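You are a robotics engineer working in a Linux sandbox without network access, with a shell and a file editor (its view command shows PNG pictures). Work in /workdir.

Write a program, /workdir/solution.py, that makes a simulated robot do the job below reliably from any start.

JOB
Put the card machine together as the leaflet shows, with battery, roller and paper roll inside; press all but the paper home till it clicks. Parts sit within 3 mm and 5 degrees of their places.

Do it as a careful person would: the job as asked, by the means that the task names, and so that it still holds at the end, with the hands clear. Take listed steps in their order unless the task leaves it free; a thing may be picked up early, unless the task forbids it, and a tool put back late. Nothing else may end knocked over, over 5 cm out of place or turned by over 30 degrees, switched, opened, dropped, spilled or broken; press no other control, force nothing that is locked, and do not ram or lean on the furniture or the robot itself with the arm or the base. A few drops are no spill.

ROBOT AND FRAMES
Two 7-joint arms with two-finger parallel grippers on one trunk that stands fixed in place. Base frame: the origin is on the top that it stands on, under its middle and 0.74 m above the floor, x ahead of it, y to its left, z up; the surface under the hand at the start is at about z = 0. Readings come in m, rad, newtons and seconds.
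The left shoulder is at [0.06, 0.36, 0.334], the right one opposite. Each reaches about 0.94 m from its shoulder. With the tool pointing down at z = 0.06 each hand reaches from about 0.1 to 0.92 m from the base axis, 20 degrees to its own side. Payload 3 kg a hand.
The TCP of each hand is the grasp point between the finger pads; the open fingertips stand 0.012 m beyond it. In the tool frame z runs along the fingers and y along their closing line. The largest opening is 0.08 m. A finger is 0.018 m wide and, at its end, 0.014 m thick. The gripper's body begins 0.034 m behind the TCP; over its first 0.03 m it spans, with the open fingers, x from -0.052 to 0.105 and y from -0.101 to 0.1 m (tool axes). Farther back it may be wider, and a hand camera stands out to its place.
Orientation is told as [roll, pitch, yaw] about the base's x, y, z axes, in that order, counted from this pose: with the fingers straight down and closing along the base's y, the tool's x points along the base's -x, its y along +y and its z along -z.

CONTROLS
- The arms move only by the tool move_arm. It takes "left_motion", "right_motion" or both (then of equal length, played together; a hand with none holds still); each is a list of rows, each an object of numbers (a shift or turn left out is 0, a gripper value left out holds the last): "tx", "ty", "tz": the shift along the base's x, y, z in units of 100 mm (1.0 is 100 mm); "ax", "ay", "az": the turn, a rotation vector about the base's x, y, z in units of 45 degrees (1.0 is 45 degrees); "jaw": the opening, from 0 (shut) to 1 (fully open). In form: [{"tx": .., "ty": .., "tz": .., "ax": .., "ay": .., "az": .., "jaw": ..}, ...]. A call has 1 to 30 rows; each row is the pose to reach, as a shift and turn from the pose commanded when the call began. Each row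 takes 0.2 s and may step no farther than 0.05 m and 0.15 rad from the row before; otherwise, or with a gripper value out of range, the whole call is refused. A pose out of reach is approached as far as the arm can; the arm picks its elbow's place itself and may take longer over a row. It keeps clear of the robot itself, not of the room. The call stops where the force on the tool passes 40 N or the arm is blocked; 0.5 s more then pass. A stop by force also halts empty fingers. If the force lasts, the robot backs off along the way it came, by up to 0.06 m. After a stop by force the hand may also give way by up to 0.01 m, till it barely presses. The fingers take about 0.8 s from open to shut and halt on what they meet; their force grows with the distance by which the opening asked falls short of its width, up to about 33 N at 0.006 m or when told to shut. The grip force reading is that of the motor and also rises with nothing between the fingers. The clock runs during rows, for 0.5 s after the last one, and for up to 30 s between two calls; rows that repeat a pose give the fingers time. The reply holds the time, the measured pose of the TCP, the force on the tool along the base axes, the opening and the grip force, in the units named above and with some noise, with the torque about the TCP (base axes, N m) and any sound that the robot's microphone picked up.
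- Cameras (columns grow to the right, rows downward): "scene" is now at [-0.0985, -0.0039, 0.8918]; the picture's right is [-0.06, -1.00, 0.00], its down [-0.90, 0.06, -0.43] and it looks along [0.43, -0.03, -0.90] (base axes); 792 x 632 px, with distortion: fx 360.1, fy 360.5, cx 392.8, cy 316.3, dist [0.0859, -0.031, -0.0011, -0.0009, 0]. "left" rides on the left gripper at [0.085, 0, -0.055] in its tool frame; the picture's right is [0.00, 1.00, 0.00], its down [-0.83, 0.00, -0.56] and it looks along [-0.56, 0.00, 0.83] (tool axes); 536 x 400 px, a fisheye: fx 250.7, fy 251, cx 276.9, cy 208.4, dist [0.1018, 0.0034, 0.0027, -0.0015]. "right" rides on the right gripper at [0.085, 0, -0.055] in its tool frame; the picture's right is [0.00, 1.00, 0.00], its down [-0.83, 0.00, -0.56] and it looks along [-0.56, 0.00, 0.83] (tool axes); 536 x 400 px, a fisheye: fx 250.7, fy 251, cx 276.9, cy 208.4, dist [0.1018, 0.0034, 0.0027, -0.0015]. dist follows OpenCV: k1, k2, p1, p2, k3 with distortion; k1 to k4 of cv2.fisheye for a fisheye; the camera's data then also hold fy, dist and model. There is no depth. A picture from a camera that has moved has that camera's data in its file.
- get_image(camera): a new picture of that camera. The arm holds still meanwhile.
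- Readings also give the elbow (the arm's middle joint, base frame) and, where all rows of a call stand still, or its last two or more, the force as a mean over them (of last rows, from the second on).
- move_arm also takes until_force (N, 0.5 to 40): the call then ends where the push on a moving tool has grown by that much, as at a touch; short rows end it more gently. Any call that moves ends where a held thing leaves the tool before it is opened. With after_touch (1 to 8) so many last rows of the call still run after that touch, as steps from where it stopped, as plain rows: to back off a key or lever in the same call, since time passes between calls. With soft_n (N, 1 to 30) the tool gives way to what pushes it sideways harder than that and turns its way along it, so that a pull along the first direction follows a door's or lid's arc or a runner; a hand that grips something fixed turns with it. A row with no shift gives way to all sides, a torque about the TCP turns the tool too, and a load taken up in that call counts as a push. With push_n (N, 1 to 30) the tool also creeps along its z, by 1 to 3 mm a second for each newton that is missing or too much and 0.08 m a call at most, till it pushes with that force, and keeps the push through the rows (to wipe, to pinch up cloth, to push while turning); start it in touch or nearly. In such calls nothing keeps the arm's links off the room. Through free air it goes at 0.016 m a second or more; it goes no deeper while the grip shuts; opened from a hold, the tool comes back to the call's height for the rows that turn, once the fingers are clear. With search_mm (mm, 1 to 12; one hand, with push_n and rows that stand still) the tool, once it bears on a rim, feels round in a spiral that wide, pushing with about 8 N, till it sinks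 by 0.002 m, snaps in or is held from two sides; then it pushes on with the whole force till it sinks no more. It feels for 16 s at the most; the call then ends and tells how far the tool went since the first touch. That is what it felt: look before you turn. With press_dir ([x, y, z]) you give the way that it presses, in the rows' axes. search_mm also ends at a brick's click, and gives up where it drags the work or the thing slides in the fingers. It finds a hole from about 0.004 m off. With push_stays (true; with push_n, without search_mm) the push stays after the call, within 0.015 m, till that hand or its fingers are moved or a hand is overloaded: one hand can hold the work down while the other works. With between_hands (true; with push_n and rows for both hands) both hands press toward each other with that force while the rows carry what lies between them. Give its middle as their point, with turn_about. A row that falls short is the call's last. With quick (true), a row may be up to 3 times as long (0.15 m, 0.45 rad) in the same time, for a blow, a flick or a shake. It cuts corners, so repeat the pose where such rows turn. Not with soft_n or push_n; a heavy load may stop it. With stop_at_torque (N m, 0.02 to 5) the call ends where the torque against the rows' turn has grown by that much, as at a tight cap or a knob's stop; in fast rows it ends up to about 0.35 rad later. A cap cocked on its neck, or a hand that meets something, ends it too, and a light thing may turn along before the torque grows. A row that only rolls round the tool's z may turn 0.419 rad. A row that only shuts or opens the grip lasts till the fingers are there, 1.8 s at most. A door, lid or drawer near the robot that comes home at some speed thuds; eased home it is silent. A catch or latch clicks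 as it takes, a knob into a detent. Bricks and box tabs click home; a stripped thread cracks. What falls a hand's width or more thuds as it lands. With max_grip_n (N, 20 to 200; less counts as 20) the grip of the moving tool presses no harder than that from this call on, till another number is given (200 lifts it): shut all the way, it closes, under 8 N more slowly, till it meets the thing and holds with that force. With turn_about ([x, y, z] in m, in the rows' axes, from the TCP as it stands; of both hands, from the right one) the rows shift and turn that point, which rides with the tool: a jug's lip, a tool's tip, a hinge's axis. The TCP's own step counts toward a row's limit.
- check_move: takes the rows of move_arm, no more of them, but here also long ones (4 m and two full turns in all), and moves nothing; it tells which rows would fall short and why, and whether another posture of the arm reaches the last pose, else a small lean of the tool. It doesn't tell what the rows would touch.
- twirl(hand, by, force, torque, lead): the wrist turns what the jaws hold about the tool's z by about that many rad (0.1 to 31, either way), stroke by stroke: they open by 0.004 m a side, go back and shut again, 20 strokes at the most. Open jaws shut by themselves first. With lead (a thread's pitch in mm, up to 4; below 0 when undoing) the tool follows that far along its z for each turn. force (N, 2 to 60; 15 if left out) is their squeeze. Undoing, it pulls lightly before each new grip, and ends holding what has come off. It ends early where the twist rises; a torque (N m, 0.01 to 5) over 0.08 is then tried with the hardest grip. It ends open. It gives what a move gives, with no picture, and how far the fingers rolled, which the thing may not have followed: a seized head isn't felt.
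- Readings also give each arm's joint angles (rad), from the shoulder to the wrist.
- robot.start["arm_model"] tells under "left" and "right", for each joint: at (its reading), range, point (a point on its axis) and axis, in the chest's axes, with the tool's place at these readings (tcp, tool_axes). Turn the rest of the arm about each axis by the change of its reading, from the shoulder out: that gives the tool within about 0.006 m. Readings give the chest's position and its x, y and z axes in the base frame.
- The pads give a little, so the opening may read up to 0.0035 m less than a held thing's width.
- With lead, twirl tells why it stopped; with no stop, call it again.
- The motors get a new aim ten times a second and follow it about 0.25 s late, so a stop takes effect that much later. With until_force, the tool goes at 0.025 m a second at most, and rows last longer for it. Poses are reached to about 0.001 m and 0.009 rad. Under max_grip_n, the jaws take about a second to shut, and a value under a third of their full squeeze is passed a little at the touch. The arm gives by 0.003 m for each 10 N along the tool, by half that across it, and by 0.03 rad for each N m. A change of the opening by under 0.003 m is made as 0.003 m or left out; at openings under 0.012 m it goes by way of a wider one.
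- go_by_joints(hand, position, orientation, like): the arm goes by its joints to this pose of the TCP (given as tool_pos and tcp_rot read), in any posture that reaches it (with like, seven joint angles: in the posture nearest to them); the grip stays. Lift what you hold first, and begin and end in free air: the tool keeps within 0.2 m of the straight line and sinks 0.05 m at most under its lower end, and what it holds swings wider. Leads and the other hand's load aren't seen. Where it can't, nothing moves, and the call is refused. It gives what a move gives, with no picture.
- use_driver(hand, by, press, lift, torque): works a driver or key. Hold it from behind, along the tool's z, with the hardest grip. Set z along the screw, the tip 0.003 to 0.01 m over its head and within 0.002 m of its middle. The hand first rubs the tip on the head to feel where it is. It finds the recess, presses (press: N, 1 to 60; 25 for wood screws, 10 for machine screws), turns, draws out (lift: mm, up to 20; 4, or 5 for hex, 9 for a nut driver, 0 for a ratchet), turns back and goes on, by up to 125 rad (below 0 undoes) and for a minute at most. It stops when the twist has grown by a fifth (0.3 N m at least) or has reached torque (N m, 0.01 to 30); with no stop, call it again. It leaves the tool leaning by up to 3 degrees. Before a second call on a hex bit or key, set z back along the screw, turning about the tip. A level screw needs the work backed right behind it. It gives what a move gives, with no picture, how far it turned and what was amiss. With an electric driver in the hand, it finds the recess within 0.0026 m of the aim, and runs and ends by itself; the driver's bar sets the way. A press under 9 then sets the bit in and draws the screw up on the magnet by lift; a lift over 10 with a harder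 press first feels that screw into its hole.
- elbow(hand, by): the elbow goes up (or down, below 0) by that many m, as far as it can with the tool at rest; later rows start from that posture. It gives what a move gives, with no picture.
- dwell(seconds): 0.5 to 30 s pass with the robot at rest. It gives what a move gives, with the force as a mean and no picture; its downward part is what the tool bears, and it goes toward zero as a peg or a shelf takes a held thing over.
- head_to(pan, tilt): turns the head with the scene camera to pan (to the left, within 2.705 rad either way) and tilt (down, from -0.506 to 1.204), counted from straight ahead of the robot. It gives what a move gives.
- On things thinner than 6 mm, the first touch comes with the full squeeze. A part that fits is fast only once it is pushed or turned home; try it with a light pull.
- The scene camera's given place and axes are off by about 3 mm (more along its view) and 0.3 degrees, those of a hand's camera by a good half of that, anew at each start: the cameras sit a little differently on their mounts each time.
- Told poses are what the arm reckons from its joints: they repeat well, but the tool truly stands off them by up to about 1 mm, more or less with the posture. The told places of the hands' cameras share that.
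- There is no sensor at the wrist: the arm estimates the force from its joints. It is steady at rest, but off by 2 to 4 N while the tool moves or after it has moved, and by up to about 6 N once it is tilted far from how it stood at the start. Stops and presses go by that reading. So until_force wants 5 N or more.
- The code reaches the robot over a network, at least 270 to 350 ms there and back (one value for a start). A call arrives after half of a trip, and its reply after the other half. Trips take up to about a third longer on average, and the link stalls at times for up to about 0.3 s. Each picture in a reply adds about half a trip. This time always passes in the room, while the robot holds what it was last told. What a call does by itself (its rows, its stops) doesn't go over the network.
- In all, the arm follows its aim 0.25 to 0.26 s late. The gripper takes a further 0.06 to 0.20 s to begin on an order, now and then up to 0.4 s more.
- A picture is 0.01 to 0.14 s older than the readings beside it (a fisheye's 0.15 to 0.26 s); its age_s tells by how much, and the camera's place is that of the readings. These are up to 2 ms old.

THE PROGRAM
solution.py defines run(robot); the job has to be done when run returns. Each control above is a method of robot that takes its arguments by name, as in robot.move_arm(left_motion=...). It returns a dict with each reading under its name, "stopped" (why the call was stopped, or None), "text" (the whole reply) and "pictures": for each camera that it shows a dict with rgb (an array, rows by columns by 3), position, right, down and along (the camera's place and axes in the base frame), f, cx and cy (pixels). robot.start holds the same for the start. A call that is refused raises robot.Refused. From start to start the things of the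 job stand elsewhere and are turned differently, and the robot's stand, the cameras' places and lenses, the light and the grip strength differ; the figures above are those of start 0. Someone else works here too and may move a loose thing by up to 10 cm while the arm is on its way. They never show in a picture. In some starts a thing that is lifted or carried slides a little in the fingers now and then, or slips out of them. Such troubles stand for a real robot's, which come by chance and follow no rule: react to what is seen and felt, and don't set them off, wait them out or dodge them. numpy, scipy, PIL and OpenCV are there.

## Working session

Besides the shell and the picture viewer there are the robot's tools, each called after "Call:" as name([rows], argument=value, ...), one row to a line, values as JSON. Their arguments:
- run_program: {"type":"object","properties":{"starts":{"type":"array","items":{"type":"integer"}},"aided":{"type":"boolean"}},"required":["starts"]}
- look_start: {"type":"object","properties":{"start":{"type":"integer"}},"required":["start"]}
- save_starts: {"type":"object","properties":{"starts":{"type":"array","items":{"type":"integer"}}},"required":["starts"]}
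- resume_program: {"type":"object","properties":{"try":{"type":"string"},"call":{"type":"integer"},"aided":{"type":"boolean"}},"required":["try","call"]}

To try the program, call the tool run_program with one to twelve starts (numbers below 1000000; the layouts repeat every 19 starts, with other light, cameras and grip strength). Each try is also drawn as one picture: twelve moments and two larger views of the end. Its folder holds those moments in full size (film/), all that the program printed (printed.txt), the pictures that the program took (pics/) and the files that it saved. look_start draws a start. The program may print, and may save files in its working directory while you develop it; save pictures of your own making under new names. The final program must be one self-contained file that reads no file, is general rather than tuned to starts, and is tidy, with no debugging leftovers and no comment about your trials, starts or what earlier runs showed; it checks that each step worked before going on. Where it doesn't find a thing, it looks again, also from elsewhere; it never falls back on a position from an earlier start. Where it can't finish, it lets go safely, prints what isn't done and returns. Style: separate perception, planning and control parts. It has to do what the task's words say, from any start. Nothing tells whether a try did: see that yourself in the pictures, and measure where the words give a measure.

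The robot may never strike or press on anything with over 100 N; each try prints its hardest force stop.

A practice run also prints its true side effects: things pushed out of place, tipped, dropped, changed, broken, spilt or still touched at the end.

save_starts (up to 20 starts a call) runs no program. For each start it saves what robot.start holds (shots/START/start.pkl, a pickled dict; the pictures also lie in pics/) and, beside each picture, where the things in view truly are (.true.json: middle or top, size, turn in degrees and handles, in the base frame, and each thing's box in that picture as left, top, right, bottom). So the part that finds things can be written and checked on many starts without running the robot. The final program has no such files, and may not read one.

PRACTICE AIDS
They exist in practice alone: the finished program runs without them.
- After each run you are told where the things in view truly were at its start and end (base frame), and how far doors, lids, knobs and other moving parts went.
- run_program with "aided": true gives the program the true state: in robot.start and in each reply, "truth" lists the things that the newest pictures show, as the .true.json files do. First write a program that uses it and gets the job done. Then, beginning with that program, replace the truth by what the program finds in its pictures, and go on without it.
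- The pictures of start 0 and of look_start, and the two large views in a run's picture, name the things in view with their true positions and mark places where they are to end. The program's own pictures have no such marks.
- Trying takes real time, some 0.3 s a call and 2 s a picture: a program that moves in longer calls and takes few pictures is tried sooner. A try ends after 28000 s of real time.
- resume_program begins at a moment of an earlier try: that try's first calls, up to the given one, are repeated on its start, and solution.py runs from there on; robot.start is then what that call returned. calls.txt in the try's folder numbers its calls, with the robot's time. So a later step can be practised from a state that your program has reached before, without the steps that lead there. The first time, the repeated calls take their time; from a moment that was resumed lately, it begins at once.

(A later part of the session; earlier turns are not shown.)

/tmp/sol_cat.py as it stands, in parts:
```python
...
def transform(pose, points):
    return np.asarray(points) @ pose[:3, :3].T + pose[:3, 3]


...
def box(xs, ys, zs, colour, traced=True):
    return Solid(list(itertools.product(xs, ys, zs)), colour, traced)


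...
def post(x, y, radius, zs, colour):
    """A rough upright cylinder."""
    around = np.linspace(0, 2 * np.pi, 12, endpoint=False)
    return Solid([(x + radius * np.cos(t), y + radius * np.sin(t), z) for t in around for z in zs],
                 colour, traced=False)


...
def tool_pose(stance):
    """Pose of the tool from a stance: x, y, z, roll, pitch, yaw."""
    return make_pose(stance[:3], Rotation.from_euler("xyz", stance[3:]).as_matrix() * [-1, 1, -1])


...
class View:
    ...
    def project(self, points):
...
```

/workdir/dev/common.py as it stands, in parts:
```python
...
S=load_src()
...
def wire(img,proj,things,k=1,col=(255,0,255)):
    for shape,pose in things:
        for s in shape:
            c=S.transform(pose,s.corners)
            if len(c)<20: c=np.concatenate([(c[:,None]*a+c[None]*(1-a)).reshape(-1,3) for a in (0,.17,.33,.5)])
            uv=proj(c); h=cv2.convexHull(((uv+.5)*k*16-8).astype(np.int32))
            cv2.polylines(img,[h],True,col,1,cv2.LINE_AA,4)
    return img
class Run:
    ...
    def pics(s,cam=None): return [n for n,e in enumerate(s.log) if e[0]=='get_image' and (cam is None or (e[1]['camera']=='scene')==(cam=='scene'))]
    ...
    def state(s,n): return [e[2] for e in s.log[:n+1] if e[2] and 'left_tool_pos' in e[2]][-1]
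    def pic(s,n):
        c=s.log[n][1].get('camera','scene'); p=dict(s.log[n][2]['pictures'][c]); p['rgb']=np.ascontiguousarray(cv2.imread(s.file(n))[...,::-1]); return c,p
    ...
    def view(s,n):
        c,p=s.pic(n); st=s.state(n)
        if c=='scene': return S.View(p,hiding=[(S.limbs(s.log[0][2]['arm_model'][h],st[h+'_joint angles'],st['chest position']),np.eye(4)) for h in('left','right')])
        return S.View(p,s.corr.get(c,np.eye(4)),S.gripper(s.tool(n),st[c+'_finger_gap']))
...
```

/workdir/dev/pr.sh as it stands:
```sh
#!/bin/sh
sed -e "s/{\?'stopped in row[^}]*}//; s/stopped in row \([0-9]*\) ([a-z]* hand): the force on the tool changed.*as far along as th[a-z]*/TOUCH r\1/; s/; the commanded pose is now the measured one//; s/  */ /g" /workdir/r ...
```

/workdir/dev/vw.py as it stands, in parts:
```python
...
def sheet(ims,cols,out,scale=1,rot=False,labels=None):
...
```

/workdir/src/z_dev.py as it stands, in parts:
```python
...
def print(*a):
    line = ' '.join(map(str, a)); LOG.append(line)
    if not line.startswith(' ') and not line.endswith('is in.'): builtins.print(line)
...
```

```bash
cd /workdir && cat > dev/part.sh <<'E'
#!/bin/sh
# part.sh RUN 'from-regex' lines [width]
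sh /workdir/dev/pr.sh $1 ${4:-250} | grep -v -e ' rel ' -e ' check ' | sed -e 's/ hand out of reach, approached as far as the arm can//' | grep -m1 -A$3 "$2"
E
sh dev/part.sh 011_start4 'screen is in' 8; echo; sh dev/part.sh 011_start10 'screen is in' 10;  echo; sh dev/part.sh 011_start15 'roller is in' 14; echo;  sh dev/part.sh 011_start11 'screen is in' 12
```

```text
The screen is in.
 #115 found cov:0.63@479,90,61 pri:0.75@474,-63,26 pap:0.58@215,-273,118 rol:0.61@138,83,151
 #116 grasp roller left [137.52 82.99 15.4 0. 14.9 -28.98] open 0.076 cost 3.4 legs 3 ([0.138, 0.082, 0.004], 152.0, 0)
 #119 found rol:0.53@207,43,163
 #119 no grasp
The roller: no hand can get at it.
 #125 t301.6 left {'hand': 'left'} [0.4199, 0.46, 0.4203] [0.002, -0.003, 0.0] F [0.8, -1.7, 0.5] gap 0.0801 None 
 #129 found cov:0.66@479,90,61 pri:0.77@474,-63,26 pap:0.66@215,-273,118 rol:0.58@207,44,165
 #129 no grasp

The screen is in.
 #130 found cov:0.64@466,-232,-167 pri:0.72@455,-363,50 pap:0.65@140,-229,119 rol:0.57@212,-220,135
 #134 grasp roller left [ 211.93 -219.97 14.5 -0. 0. -225.48] open 0.068 cost 2.6 legs 3 ([0.211, -0.22, 0.004], 133.0, 0)
 #136 t316.1 left {} [0.3785, -0.1088, 0.1306] [0.0, 0.002, 3.089] F [-0.2, 1.9, -0.7] gap 0.0799 None {'left': 'row 11 (row 11: joint 1 at its end (1 is at the shoulder); short by 0.028 m and 0.105
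The roller: the arm fell short.
 #141 found cov:0.69@467,-232,-167 pri:0.71@455,-363,50 pap:0.67@141,-229,119 rol:0.56@212,-220,135
 #148 grasp roller left [ 211.91 -220.05 14.5 -0. 0. -225.43] open 0.068 cost 2.6 legs 3 ([0.211, -0.22, 0.004], 133.0, 0)
 #150 t341.8 left {} [0.3788, -0.1097, 0.1306] [-0.002, 0.0, 3.082] F [0.0, 0.9, 0.8] gap 0.0799 None {'left': 'row 11 (row 11: joint 1 at its end (1 is at the shoulder); short by 0.028 m and 0.105 
The roller: the arm fell short.
 #155 found cov:0.70@466,-232,-167 pri:0.71@455,-363,50 pap:0.65@140,-229,119 rol:0.59@212,-220,135
 #162 grasp roller left [ 211.94 -220.1 16.01 0. 22.35 -45.44] open 0.068 cost 4.5 legs 3 ([0.211, -0.22, 0.004], 133.0, 0)

The roller is in.
 #157 found cov:0.55@253,-189,12 pri:0.62@452,-227,125 pap:0.54@210,-298,0
 #158 grasp paper roll left [ 210.25 -298.16 20. -0. -14.9 -179.91] open 0.067 cost 2.1 legs 4 ([0.21, -0.297, 0.015], 176.0, 0)
 #160 t373.4 left {} [0.2643, -0.2229, 0.0923] [0.003, -0.204, -2.693] F [-0.3, 0.3, -1.4] gap 0.08 None {'left': 'row 13 (row 13: the arm would meet the other arm; short by 0.021 m and 0.105 rad)'}
The paper roll: the arm fell short.
 #165 found cov:0.57@253,-189,12 pri:0.62@452,-227,125 pap:0.54@210,-298,-0
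 #166 grasp paper roll left [ 210.38 -298.19 20. -0. -14.9 -180.26] open 0.067 cost 2.1 legs 4 ([0.21, -0.297, 0.015], 176.0, 0)
 #168 t401.1 left {} [0.2619, -0.2317, 0.0922] [0.0, -0.215, -2.751] F [0.2, -0.7, -1.2] gap 0.08 None {'left': 'row 13 (row 13: the arm would meet the other arm; short by 0.01 m and 0.052 rad)'}
The paper roll: the arm fell short.
 #173 found cov:0.59@253,-189,13 pri:0.62@452,-227,125 pap:0.55@210,-298,-0
 #174 grasp paper roll right [ 214.94 -298.29 26.48 -0. -33.23 179.82] open 0.067 cost 5.4 legs 3 ([0.21, -0.297, 0.015], 176.0, 0)
 #177 found pap:1.00@210,-297,-4
 #178 grasp paper roll right [ 210.3 -296.97 26.48 0. -33.23 176.34] open 0.067 cost 4.9 legs 3 ([0.21, -0.297, 0.015], 176.0, 0)
 #183 hold [ -7.4 0.1 -9.59 -0. -33.23 -179.99] 0.94
 #186 hold [ -7.22 0.24 -9.43 -0. -33.23 -180. ] 0.93

The screen is in.
 #164 found cov:0.58@370,-286,138 pri:0.73@414,-141,109 pap:0.79@183,-253,75 rol:0.46@109,24,92
 #165 grasp roller left [ 135.52 24.42 13.5 0. 0. -178.34] open 0.019 cost 11.0 legs 3 ([0.109, 0.023, 0.004], -83.0, 60)
 #168 found rol:0.94@110,23,96
 #169 grasp roller left [ 135.59 25.51 13.5 0. 0. -173.8 ] open 0.019 cost 11.0 legs 3 ([0.109, 0.023, 0.004], -83.0, 60)
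 #174 hold [ 26.14 -0.05 -8.8 0. 0. -90. ] 0.62
 #179 t452.5 left {} [0.2121, 0.1166, 0.0626] [-0.002, 0.005, 2.049] F [-0.4, 0.2, -1.4] gap 0.0154 None {'left': 'row 2 (row 2: joint 4 at its end (1 is at the shoulder); short by 0.025 m and 0.0 r
 #180 t453.6 left {} [0.2121, 0.1165, 0.0626] [-0.002, 0.005, 2.049] F [-0.4, 0.2, -1.3] gap 0.0154 None {'left': 'row 1 (row 1: joint 4 at its end (1 is at the shoulder); short by 0.026 m and 0.0 r
The roller: the arm fell short.
 #181 t454.6 left {} [0.2121, 0.1165, 0.0626] [-0.002, 0.005, 2.049] F [-0.4, 0.2, -1.4] gap 0.0154 None {'left': 'row 1 (row 1: joint 4 at its end (1 is at the shoulder); short by 0.027 m and 0.0 r
 #182 t455.7 left {} [0.2121, 0.1165, 0.0626] [-0.002, 0.005, 2.049] F [-0.4, 0.2, -1.4] gap 0.0154 None {'left': 'row 1 (row 1: joint 4 at its end (1 is at the shoulder); short by 0.027 m and 0.0 r
 #188 t474.5 right {'hand': 'right'} [0.42, -0.4597, 0.4199] [0.002, 0.002, 0.003] F [-0.9, 0.8, 0.1] gap 0.0799 None 
 #192 found cov:0.57@370,-286,137 pri:0.72@414,-141,108 pap:0.81@182,-253,75 rol:0.50@200,139,29
```

```bash
cd /workdir/dev && cat > joints.py <<'E'
from common import *
R=Run(sys.argv[1]); h=sys.argv[2]
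for n in range(int(sys.argv[3]),int(sys.argv[4])):
    e=R.log[n]
    if e[0] in('move_arm','go_by_joints','elbow') and e[2] and (h+'_motion' in e[1] or e[1].get('hand')==h): r=e[2]; print(n,len(e[1].get(h+'_motion',[])),np.array(r[h+'_tool_pos']),np.array(r[h+'_tcp_rot'])[1:],np.array(r[h+'_joint angles']),np.array(r[h+'_elbow']))
    elif e[0]=='check_move' and len(sys.argv)>5: print(n,e[2]['text'][:130])
E
python joints.py 011_start10 left 1 166 c | cut -c1-170 | grep -v "every row"; python joints.py 011_start15 left 157 170
```

```text
1 3 [ 0.62 -0.02  0.33] [0. 0.] [ 0.52  0.42  0.09  1.5  -0.04  1.23  0.62] [0.23 0.25 0.59]
3 22 [0.42 0.62 0.35] [0.   0.73] [-0.18 -0.36 -0.41  2.36 -0.16  1.12  0.23] [0.01 0.39 0.66]
4 7 [0.3  0.67 0.36] [-0.   0.9] [-0.34 -0.58 -0.5   2.49 -0.29  1.19  0.24] [-0.06  0.36  0.64]
9 22 [0.45 0.04 0.16] [0.01 0.17] [ 0.45  0.15  0.24  2.39 -0.05  0.61  0.9 ] [0.17 0.29 0.64]
10 7 [ 0.32 -0.1   0.11] [ 0. -0.] [ 0.71  0.32  0.33  2.3  -0.2   0.54  1.19] [0.17 0.23 0.61]
13 22 [ 0.32 -0.1   0.12] [ 0.   -2.77] [ 0.25  0.43  0.77  2.28 -0.53  0.61 -1.35] [0.23 0.26 0.6 ]
14 5 [ 0.32 -0.1   0.12] [ 0.   -3.14] [ 0.19  0.46  0.83  2.28 -0.6   0.63 -1.67] [0.23 0.27 0.59]
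16 3 [ 0.32 -0.1   0.12] [ 0.   -3.14] [ 0.17  0.44  0.86  2.28 -0.57  0.64 -1.69] [0.23 0.27 0.6 ]
18 22 [0.47 0.49 0.29] [ 0.   -0.36] [-0.68 -0.3   0.38  2.5   0.14  0.93 -0.77] [0.06 0.32 0.66]
19 12 [0.3  0.67 0.36] [-0.   0.9] [-1.1  -0.52  0.17  2.5   0.09  1.14 -0.09] [0.03 0.28 0.65]
33 22 [0.29 0.05 0.09] [0.   0.01] [-0.21  0.18  1.03  2.75 -0.49  0.34  1.3 ] [0.17 0.31 0.64]
36 3 [0.29 0.05 0.09] [ 0. -0.] [-0.22  0.18  1.04  2.75 -0.48  0.34  1.28] [0.17 0.31 0.64]
37 21 [0.29 0.05 0.02] [ 0. -0.] [ 0.21  0.45  0.51  2.62 -1.05  0.24  1.71] [0.25 0.28 0.59]
38 1 [0.29 0.05 0.02] [ 0. -0.] [ 0.21  0.45  0.51  2.62 -1.05  0.25  1.71] [0.25 0.28 0.59]
39 4 [0.29 0.05 0.06] [ 0. -0.] [ 0.02  0.29  0.76  2.7  -0.75  0.31  1.48] [0.21 0.3  0.62]
42 8 [ 0.26 -0.1   0.06] [-0.01  0.  ] [ 0.35  0.53  0.72  2.33 -0.76  0.51  1.7 ] [0.24 0.24 0.58]
44 8 [ 0.26 -0.1   0.04] [-0.02  0.  ] [ 0.41  0.58  0.65  2.31 -0.83  0.48  1.74] [0.25 0.22 0.56]
46 6 [ 0.26 -0.1   0.04] [-0.01  0.  ] [ 0.41  0.58  0.65  2.31 -0.81  0.5   1.74] [0.25 0.22 0.56]
48 6 [ 0.26 -0.1   0.04] [-0.02 -0.  ] [ 0.4   0.58  0.67  2.31 -0.84  0.49  1.75] [0.25 0.23 0.56]
50 4 [ 0.26 -0.1   0.04] [-0.02 -0.  ] [ 0.41  0.59  0.65  2.3  -0.85  0.49  1.75] [0.25 0.22 0.56]
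51 6 [ 0.26 -0.1   0.04] [-0.02 -0.  ] [ 0.41  0.59  0.65  2.3  -0.85  0.49  1.75] [0.25 0.22 0.56]
52 6 [ 0.26 -0.1   0.04] [-0.02 -0.  ] [ 0.41  0.6   0.65  2.3  -0.85  0.49  1.75] [0.25 0.22 0.56]
53 1 [ 0.26 -0.1   0.04] [-0.02 -0.  ] [ 0.41  0.6   0.65  2.3  -0.85  0.49  1.75] [0.25 0.22 0.56]
54 4 [ 0.26 -0.1   0.09] [-0.02 -0.  ] [ 0.3   0.47  0.79  2.35 -0.69  0.55  1.64] [0.23 0.25 0.59]
55 3 [ 0.26 -0.1   0.1 ] [-0.02 -0.  ] [ 0.29  0.45  0.81  2.35 -0.66  0.56  1.62] [0.22 0.25 0.59]
57 3 [ 0.26 -0.1   0.11] [-0.02 -0.  ] [ 0.26  0.42  0.84  2.36 -0.62  0.58  1.59] [0.22 0.25 0.6 ]
59 22 [0.42 0.57 0.31] [-0.    0.73] [-0.86 -0.41  0.31  2.53  0.15  1.    0.07] [0.04 0.3  0.66]
60 7 [0.3  0.67 0.36] [0.  0.9] [-1.04 -0.5   0.11  2.5   0.06  1.15 -0.07] [0.03 0.29 0.65]
63 22 [0.54 0.09 0.13] [0.   0.86] [-0.21  0.41  0.71  2.21 -0.44  0.66  1.68] [0.25 0.35 0.6 ]
64 6 [ 0.48 -0.04  0.09] [-0.    0.85] [ 0.21  0.54  0.55  2.1  -0.48  0.62  1.95] [0.27 0.27 0.57]
67 3 [ 0.48 -0.04  0.09] [0.   0.92] [ 0.24  0.53  0.52  2.09 -0.44  0.63  1.98] [0.27 0.27 0.57]
68 21 [ 0.48 -0.04  0.02] [0.   0.92] [ 0.62  0.64  0.13  2.08 -0.18  0.43  1.81] [0.26 0.2  0.54]
69 1 [ 0.48 -0.04  0.02] [0.   0.92] [ 0.62  0.64  0.13  2.08 -0.18  0.43  1.81] [0.26 0.2  0.54]
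70 4 [ 0.48 -0.04  0.06] [0.   0.92] [ 0.6   0.53  0.15  2.1  -0.16  0.51  1.79] [0.24 0.22 0.56]
73 11 [ 0.27 -0.1   0.06] [-0.01 -0.  ] [ 0.76  0.41  0.35  2.36 -0.38  0.41  1.42] [0.18 0.2  0.59]
75 6 [ 0.26 -0.1   0.05] [-0.01 -0.  ] [ 0.78  0.44  0.33  2.36 -0.4   0.38  1.44] [0.19 0.2  0.59]
77 6 [ 0.27 -0.1   0.05] [-0. -0.] [ 0.77  0.45  0.33  2.35 -0.39  0.39  1.43] [0.19 0.2  0.58]
79 7 [ 0.27 -0.1   0.03] [-0.    0.01] [ 0.79  0.49  0.3   2.34 -0.41  0.36  1.45] [0.2  0.19 0.57]
80 6 [ 0.27 -0.1   0.03] [-0.  0.] [ 0.79  0.49  0.3   2.33 -0.41  0.36  1.45] [0.2  0.19 0.57]
81 6 [ 0.27 -0.1   0.03] [-0.  0.] [ 0.8   0.49  0.3   2.33 -0.42  0.35  1.45] [0.2  0.19 0.57]
82 6 [ 0.27 -0.1   0.03] [-0.  0.] [ 0.8   0.5   0.29  2.33 -0.42  0.35  1.45] [0.2  0.19 0.57]
83 1 [ 0.27 -0.1   0.03] [-0.  0.] [ 0.8   0.5   0.29  2.33 -0.41  0.35  1.45] [0.2  0.19 0.57]
84 4 [ 0.26 -0.1   0.08] [-0.  0.] [ 0.73  0.36  0.38  2.37 -0.32  0.45  1.38] [0.18 0.21 0.6 ]
85 3 [ 0.27 -0.1   0.09] [-0.  0.] [ 0.72  0.34  0.4   2.38 -0.29  0.47  1.36] [0.17 0.22 0.61]
87 3 [ 0.27 -0.1   0.1 ] [-0.  0.] [ 0.71  0.31  0.41  2.38 -0.27  0.49  1.35] [0.17 0.23 0.61]
89 22 [0.42 0.57 0.31] [-0.    0.74] [-0.23 -0.4  -0.28  2.53 -0.14  1.    0.31] [0.   0.37 0.66]
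90 7 [0.3  0.67 0.36] [-0.   0.9] [-0.43 -0.56 -0.43  2.49 -0.24  1.17  0.2 ] [-0.05  0.35  0.64]
93 20 [0.39 0.11 0.09] [-0.   -1.05] [ 0.49  0.13  0.15  2.69 -0.06  0.32 -0.35] [0.16 0.29 0.64]
96 3 [0.39 0.11 0.09] [-0.   -1.05] [ 0.48  0.13  0.15  2.7  -0.06  0.32 -0.36] [0.16 0.29 0.64]
97 21 [0.39 0.11 0.02] [ 0.01 -1.06] [ 0.57  0.39  0.04  2.64 -0.18  0.12 -0.26] [0.22 0.25 0.59]
98 1 [0.39 0.11 0.02] [ 0.01 -1.06] [ 0.57  0.39  0.04  2.64 -0.18  0.12 -0.26] [0.22 0.25 0.59]
99 1 [0.39 0.11 0.02] [ 0.01 -1.06] [ 0.57  0.39  0.04  2.64 -0.18  0.12 -0.26] [0.22 0.25 0.59]
100 4 [0.39 0.11 0.09] [ 0.01 -1.06] [ 0.49  0.13  0.15  2.69 -0.09  0.32 -0.34] [0.16 0.29 0.64]
102 20 [0.3  0.67 0.36] [-0.   0.9] [-0.43 -0.56 -0.43  2.49 -0.24  1.17  0.2 ] [-0.05  0.35  0.64]
105 18 [0.33 0.19 0.09] [ 0.   -1.09] [ 0.56 -0.05 -0.01  2.97 -0.01  0.22 -0.54] [0.12 0.33 0.65]
108 3 [0.33 0.19 0.09] [ 0.   -1.16] [ 0.56 -0.06 -0.01  2.97 -0.01  0.23 -0.6 ] [0.12 0.33 0.65]
109 21 [0.33 0.19 0.02] [ 0.   -1.16] [ 0.56  0.3  -0.    2.9   0.   -0.06 -0.61] [0.21 0.27 0.61]
110 1 [0.33 0.19 0.02] [ 0.   -1.17] [ 0.55  0.3   0.    2.9  -0.   -0.06 -0.61] [0.21 0.27 0.61]
111 4 [0.33 0.19 0.06] [-0.   -1.17] [ 0.6   0.09 -0.04  2.95  0.04  0.1  -0.64] [0.15 0.3  0.64]
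114 15 [ 0.33 -0.1   0.07] [ 0. -0.] [ 1.25  0.44 -0.18  2.27  0.19  0.45  0.9 ] [0.14 0.17 0.58]
116 5 [ 0.33 -0.1   0.06] [ 0. -0.] [ 1.24  0.47 -0.18  2.26  0.2   0.43  0.9 ] [0.14 0.16 0.58]
118 8 [ 0.33 -0.1   0.04] [ 0. -0.] [ 1.23  0.52 -0.16  2.24  0.21  0.39  0.89] [0.15 0.15 0.57]
119 6 [ 0.33 -0.1   0.03] [ 0. -0.] [ 1.23  0.52 -0.16  2.24  0.21  0.39  0.89] [0.15 0.15 0.57]
120 6 [ 0.33 -0.1   0.03] [ 0. -0.] [ 1.22  0.53 -0.16  2.24  0.21  0.39  0.89] [0.15 0.15 0.57]
121 6 [ 0.33 -0.1   0.03] [0. 0.] [ 1.23  0.53 -0.16  2.24  0.21  0.39  0.89] [0.15 0.15 0.57]
122 1 [ 0.33 -0.1   0.03] [ 0. -0.] [ 1.22  0.53 -0.16  2.24  0.21  0.39  0.89] [0.15 0.15 0.57]
123 4 [ 0.33 -0.1   0.08] [ 0. -0.] [ 1.25  0.4  -0.19  2.27  0.17  0.48  0.92] [0.14 0.18 0.59]
124 3 [ 0.33 -0.1   0.09] [ 0. -0.] [ 1.25  0.38 -0.2   2.28  0.15  0.5   0.93] [0.14 0.18 0.6 ]
126 3 [ 0.33 -0.1   0.1 ] [ 0. -0.] [ 1.26  0.35 -0.21  2.28  0.14  0.52  0.94] [0.13 0.19 0.6 ]
128 22 [0.43 0.56 0.3 ] [0.01 0.7 ] [ 0.35 -0.49 -0.8   2.49 -0.4   1.05  0.53] [-0.01  0.45  0.64]
129 8 [0.3  0.67 0.36] [0.  0.9] [ 0.06 -0.76 -0.81  2.47 -0.55  1.3   0.47] [-0.11  0.43  0.6 ]
131 left hand would fall short: row 11, 12 (row 11: the arm would meet the robot's body; short by 0.064 m and 0.0 rad; another posture
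132 left hand would fall short: row 10, 11 (row 10: the arm would meet the robot's body; short by 0.064 m and 0.0 rad; another posture
133 left hand would fall short: row 13, 14 (row 13: the arm would meet the robot's body; short by 0.064 m and 0.0 rad; another posture
135 22 [0.54 0.17 0.2 ] [ 0.  -1.9] [ 2.21 -0.32 -1.82  2.32 -0.45  0.79 -1.21] [0.2  0.41 0.63]
136 18 [ 0.38 -0.11  0.13] [0.   3.09] [ 2.85 -1.55 -1.57  2.05 -1.55  1.56 -1.43] [0.39 0.37 0.34]
137 3 [ 0.38 -0.11  0.14] [0.   3.09] [ 2.85 -1.51 -1.57  2.05 -1.51  1.54 -1.44] [0.39 0.37 0.35]
139 22 [0.48 0.5  0.29] [-0.   -0.38] [ 1.26 -1.35 -1.22  2.35 -1.16  1.65  0.14] [0.04 0.67 0.43]
140 12 [0.3  0.67 0.36] [-0.   0.9] [ 0.59 -1.37 -1.    2.4  -1.    1.78  0.86] [-0.15  0.58  0.44]
142 left hand would fall short: row 11, 12 (row 11: the arm would meet the robot's body; short by 0.066 m and 0.0 rad; another posture
143 left hand would fall short: row 10, 11 (row 10: the arm would meet the robot's body; short by 0.066 m and 0.0 rad; another posture
144 left hand would fall short: row 13, 14 (row 13: the arm would meet the robot's body; short by 0.066 m and 0.0 rad; another posture
145 left hand would fall short: row 11, 12 (row 11: the arm would meet the robot's body; short by 0.066 m and 0.0 rad; another posture
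146 left hand would fall short: row 10, 11 (row 10: the arm would meet the robot's body; short by 0.066 m and 0.0 rad; another posture
147 left hand would fall short: row 13, 14 (row 13: the arm would meet the robot's body; short by 0.066 m and 0.0 rad; another posture
149 22 [0.54 0.17 0.2 ] [ 0.  -1.9] [ 2.12 -1.37 -1.46  2.22 -1.35  1.54 -0.71] [0.29 0.58 0.41]
150 18 [ 0.38 -0.11  0.13] [0.   3.08] [ 2.86 -1.54 -1.58  2.04 -1.54  1.55 -1.44] [0.39 0.37 0.34]
151 3 [ 0.38 -0.11  0.14] [0.   3.08] [ 2.86 -1.5  -1.57  2.04 -1.51  1.54 -1.44] [0.39 0.37 0.36]
153 22 [0.48 0.5  0.29] [-0.   -0.38] [ 1.25 -1.34 -1.22  2.35 -1.16  1.65  0.15] [0.04 0.67 0.43]
154 12 [0.3  0.67 0.36] [-0.   0.9] [ 0.58 -1.36 -1.    2.4  -1.    1.78  0.86] [-0.15  0.58  0.44]
156 left hand would fall short: row 11, 12 (row 11: the arm would meet the robot's body; short by 0.056 m and 0.0 rad; another posture
157 left hand would fall short: row 10, 11 (row 10: the arm would meet the robot's body; short by 0.056 m and 0.0 rad; another posture
158 left hand would fall short: row 13, 14 (row 13: the arm would meet the robot's body; short by 0.056 m and 0.0 rad; another posture
159 left hand would fall short: row 11, 12 (row 11: the arm would meet the robot's body; short by 0.056 m and 0.0 rad; another posture
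160 left hand would fall short: row 10, 11 (row 10: the arm would meet the robot's body; short by 0.056 m and 0.0 rad; another posture
161 left hand would fall short: row 13, 14 (row 13: the arm would meet the robot's body; short by 0.056 m and 0.0 rad; another posture
163 22 [0.54 0.14 0.19] [ 0.24 -0.13] [ 2.32 -1.14 -1.63  1.99 -1.    1.49  0.95] [0.32 0.52 0.46]
164 16 [ 0.45 -0.07  0.14] [ 0.31 -0.44] [ 2.86 -1.48 -1.59  1.77 -1.22  1.69  1.05] [0.39 0.37 0.36]
165 3 [ 0.45 -0.07  0.15] [ 0.31 -0.44] [ 2.86 -1.45 -1.6   1.77 -1.19  1.67  1.04] [0.38 0.37 0.37]
159 22 [0.3  0.   0.09] [-0.03 -1.35] [-1.13 -0.31  2.21  2.6   0.68  0.41 -0.87] [0.06 0.2  0.62]
160 18 [ 0.26 -0.22  0.09] [-0.2  -2.69] [-1.46 -0.63  2.63  1.93  0.75  0.77 -2.01] [0.07 0.11 0.55]
161 3 [ 0.27 -0.22  0.1 ] [-0.2  -2.69] [-1.45 -0.61  2.62  1.93  0.73  0.78 -2.  ] [0.07 0.12 0.55]
163 22 [0.43 0.22 0.18] [ 0.   -0.36] [-0.84 -0.51  1.29  2.67  0.75  0.78 -0.52] [0.03 0.21 0.62]
164 16 [0.3  0.67 0.36] [0.  0.9] [-1.61 -0.62  0.61  2.48  0.36  1.21 -0.33] [0.11 0.23 0.63]
167 22 [0.3  0.   0.09] [-0.03 -1.35] [-1.02 -0.37  2.12  2.58  0.81  0.45 -0.96] [0.04 0.19 0.61]
168 18 [ 0.26 -0.23  0.09] [-0.21 -2.75] [-1.63 -0.6   2.82  1.9   0.6   0.74 -1.97] [0.1  0.12 0.55]
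169 3 [ 0.26 -0.23  0.1 ] [-0.21 -2.75] [-1.63 -0.58  2.81  1.9   0.59  0.76 -1.97] [0.1  0.12 0.56]
```

```bash
cd /workdir && sh dev/part.sh 011_start5 'paper roll is in' 44 215 | grep -v -e push_n -e seated; echo; sh dev/part.sh 011_start13 'cover is in' 26 215| grep -v -e push_n -e seated
```

```text
The paper roll is in.
 #190 found cov:0.60@312,-251,-109 pri:0.67@138,-82,164
 #191 grasp printer cover right [ 312.46 -251.2 30. -0. 0. 70.7 ] open 0.080 cost 1.1 legs 3 ([0.312, -0.252, 0.02], -111.0, 0)
 #193 found cov:0.91@312,-252,-111 pri:1.00@136,-79,163
 #194 grasp printer cover right [ 312.49 -251.76 30. 0. 0. 69.13] open 0.080 cost 1.1 legs 3 ([0.312, -0.252, 0.02], -111.0, 0)
 #199 hold [ -0.99 0.11 -9.32 -0. -0.45 -180. ] 0.89
 #201 t472.4 right {} [0.3539, -0.127, 0.0838] [-0.007, -0.002, 2.089] F [0.7, -0.1, -0.1] gap 0.0 stopped in row 7 (right hand): the held thing left the tool 
The printer cover: it slipped out of the fingers.
 #206 found cov:0.51@330,-159,-73 pri:0.60@138,-82,163
 #207 grasp printer cover right [ 330.21 -159.24 30. 0. 0. 107.26] open 0.080 cost 1.1 legs 3 ([0.331, -0.159, 0.02], -68.0, 0)
 #209 found cov:0.93@331,-159,-69 pri:1.00@136,-81,163
 #212 tumbled [ 330.7 -159. 20.1 -0.1 0.4 -68.4] tilt 0 0.96 439 ([0.331, -0.159, 0.02], -68.0, 0)
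 #213 grasp printer cover right [ 330.72 -159.07 30.15 0.1 -0.37 111.57] open 0.080 cost 1.1 legs 3 ([0.331, -0.159, 0.02], -68.0, 0)
 #218 hold [ -0.08 -0.24 -9.8 0. 0.05 180. ] 0.84
 #221 hold [ -0.09 -0.1 -9.89 0. -0.1 179.99] 0.78
 #223 hold [ -0.05 -0.2 -9.66 0. -0.25 -180. ] 0.81
 #225 hold [ -0. -0.25 -9.65 0. -0.34 -180. ] 0.8
 #226 t552.0 right {'until_force': 9} [0.3351, 0.0498, 0.0478] [0.005, -0.007, -3.136] F [1.5, -0.9, 0.0] gap 0.0709 TOUCH 
The printer cover is in.
 #237 found pri:0.57@138,-82,163
 #244 grasp privacy shield left [140.8 -82.42 30. 0. -0. -16.62] open 0.077 cost 1.5 legs 3 ([0.138, -0.082, 0.022], 163.0, 0)
 #247 found pri:0.89@138,-81,163
 #248 grasp privacy shield left [ 132.56 -79.53 30. 0. -0. -197.19] open 0.077 cost 1.0 legs 3 ([0.138, -0.082, 0.022], 163.0, 0)
 #251 found pri:0.92@139,-81,163
 #252 grasp privacy shield left [ 133.04 -79.65 30. 0. -0. -197.24] open 0.077 cost 1.0 legs 3 ([0.138, -0.082, 0.022], 163.0, 0)
 #257 hold [-6.23 0.11 -7.79 -0. -0.26 -0.03] 1.0
 #259 t635.7 left {} [0.1444, -0.0679, 0.0999] [-0.002, 0.002, -3.101] F [-0.3, -0.1, -0.4] gap 0.0076 stopped in row 4 (left hand): the held thing left the tool 
The privacy shield: it slipped out of the fingers.
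 #265 t655.2 left {'hand': 'left'} [0.4197, 0.4603, 0.42] [0.005, 0.002, 0.0] F [-0.2, 0.6, 0.5] gap 0.0799 None 
 #269 found pri:0.46@130,-35,94
 #270 grasp privacy shield right [130.86 -46.72 30. -0. -7.45 93.59] open 0.073 cost 3.2 legs 3 ([0.13, -0.035, 0.022], 94.0, 0)
 #273 found pri:0.90@130,-34,94
 #276 tumbled [130.3 -34.5 21.8 0.1 -0.9 94.2] tilt 1 0.92 351 ([0.13, -0.035, 0.022], 94.0, 0)
 #277 grasp privacy shield right [131.18 -46.56 29.63 0.15 -8.39 94.15] open 0.077 cost 2.7 legs 3 ([0.13, -0.035, 0.022], 94.0, 0)
 #282 hold [11.2 -0.13 -9.31 0. 7.48 0.01] 0.92
The privacy shield: there is no clear way.
 #292 t722.0 right {'until_force': 9} [0.292, -0.2237, 0.0299] [0.001, -0.136, 2.841] F [0.4, 1.1, 1.4] gap 0.0673 TOUCH 
 #298 found pri:0.82@280,-220,163
 #300 grasp privacy shield right [ 274.32 -217.88 30. 0. -0. -16.56] open 0.077 cost 1.0 legs 4 ([0.28, -0.22, 0.022], 163.0, 0)
 #303 found pri:0.94@280,-220,163
 #306 tumbled [ 279.7 -219.6 22.2 -0. -0.5 163. ] tilt 1 0.95 504 ([0.28, -0.22, 0.022], 163.0, 0)
 #307 grasp privacy shield right [ 273.99 -217.88 30.21 0.01 0.51 -17.05] open 0.077 cost 1.1 legs 3 ([0.28, -0.22, 0.022], 163.0, 0)

The printer cover is in.
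 #209 found pri:0.81@539,-175,41
 #210 grasp privacy shield right [ 543.68 -171.11 30. -0. -0. 41.41] open 0.077 cost 1.0 legs 3 ([0.54, -0.177, 0.022], 40.0, 0)
 #212 found pri:0.97@540,-177,41
 #213 grasp privacy shield right [ 544.83 -172.87 30. -0. -0. 40.56] open 0.077 cost 1.0 legs 3 ([0.54, -0.177, 0.022], 40.0, 0)
 #218 hold [-5.83 0.27 -7.8 -0. -0.04 0.02] 0.99
 #220 t551.8 right {} [0.5136, -0.1242, 0.1009] [0.0, -0.003, 0.599] F [1.8, -0.7, 0.8] gap 0.013 stopped in row 4 (right hand): the held thing left the tool 
The privacy shield: it slipped out of the fingers.
 #224 found 
 #225 grasp privacy shield right [ 513.61 -123.87 30. 0. 0. 34.34] open 0.077 cost 1.0 legs 3 ([0.556, -0.163, 0.03], 65.0, 90)
 #227 found 
 #230 tumbled [ 556.1 -162.8 29.8 170. 89.7 -124.9] tilt 90 0.99 411 ([0.556, -0.163, 0.03], 65.0, 90)
 #231 grasp privacy shield right [ 526.92 -149.1 55.85 0.05 0.31 65.05] open 0.020 cost 24.8 legs 3 ([0.556, -0.163, 0.03], 65.0, 90)
 #236 hold [ 0.38 -32.14 -25.64 174.57 89.91 174.57] 1.0
 #245 found 
 #246 grasp privacy shield right [ 451.33 -167.25 55.76 -0.15 45.07 65.22] open 0.020 cost 7.9 legs 3 ([0.48, -0.181, 0.03], 65.0, 90)
 #248 found pri:1.00@481,-181,-161
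 #251 tumbled [ 480.4 -180.9 29.7 144.2 89.4 -150.3] tilt 90 1.0 371 ([0.48, -0.181, 0.03], 65.0, 90)
 #252 grasp privacy shield right [ 451.21 -167.36 55.84 0.46 45.14 65.86] open 0.020 cost 7.9 legs 3 ([0.48, -0.181, 0.03], 65.0, 90)
 #257 hold [ 18.29 -32.3 -18.48 -0. 45.31 0. ] 0.0
The privacy shield: it does not sit in the fingers as it should.
 #267 t695.2 right {'hand': 'right'} [0.4203, -0.4602, 0.42] [0.002, 0.003, -0.001] F [0.3, -1.8, -0.4] gap 0.08 None 
 #271 found 
 #272 grasp privacy shield right [ 461.03 -134.72 58.72 0.16 -0.01 66.4 ] open 0.077 cost 1.0 legs 3 ([0.395, -0.173, 0.03], 65.0, 90)
 #274 found 
 #277 tumbled [ 394.9 -173. 30. -115.3 89.4 -50.5] tilt 90 0.9 226 ([0.395, -0.173, 0.03], 65.0, 90)
 #278 grasp privacy shield right [ 365.45 -159.05 55.72 -0.76 44.95 64.31] open 0.020 cost 7.9 legs 3 ([0.395, -0.173, 0.03], 65.0, 90)
```

```bash
cd /workdir/dev && python - <<'E'
from common import *
R=Run('011_start11'); P=R.pics('hand')[-2:]; ims=[]
H=[S.box((-20,20),(-102,102),(-104,-34),0),S.box((-52,107),(-17,17),(-60,-40),0),S.box((-54,113),(-21,21),(-110,-60),0),S.box((0,90),(-25,25),(-165,-120),0),S.post(0,0,50,(-105,-270),0)]
for n in P:
    st=R.state(n); t=S.tool_pose(np.r_[st['right_tool_pos'],st['right_tcp_rot']]); v=R.view(n)
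    im=wire(cv2.resize(R.pic(n)[1]['rgb'],None,fx=2,fy=2,interpolation=cv2.INTER_CUBIC),v.project,[(H,t)],2); c=(v.project(S.transform(t,[0,0,-.08]))*2).astype(int)
    ims.append(im[max(c[1]-230,0):c[1]+230,c[0]-260:c[0]+260][::-1,::-1])
vw.sheet(ims,2,'../v/a.png')
E
```

```text
(no output)
```

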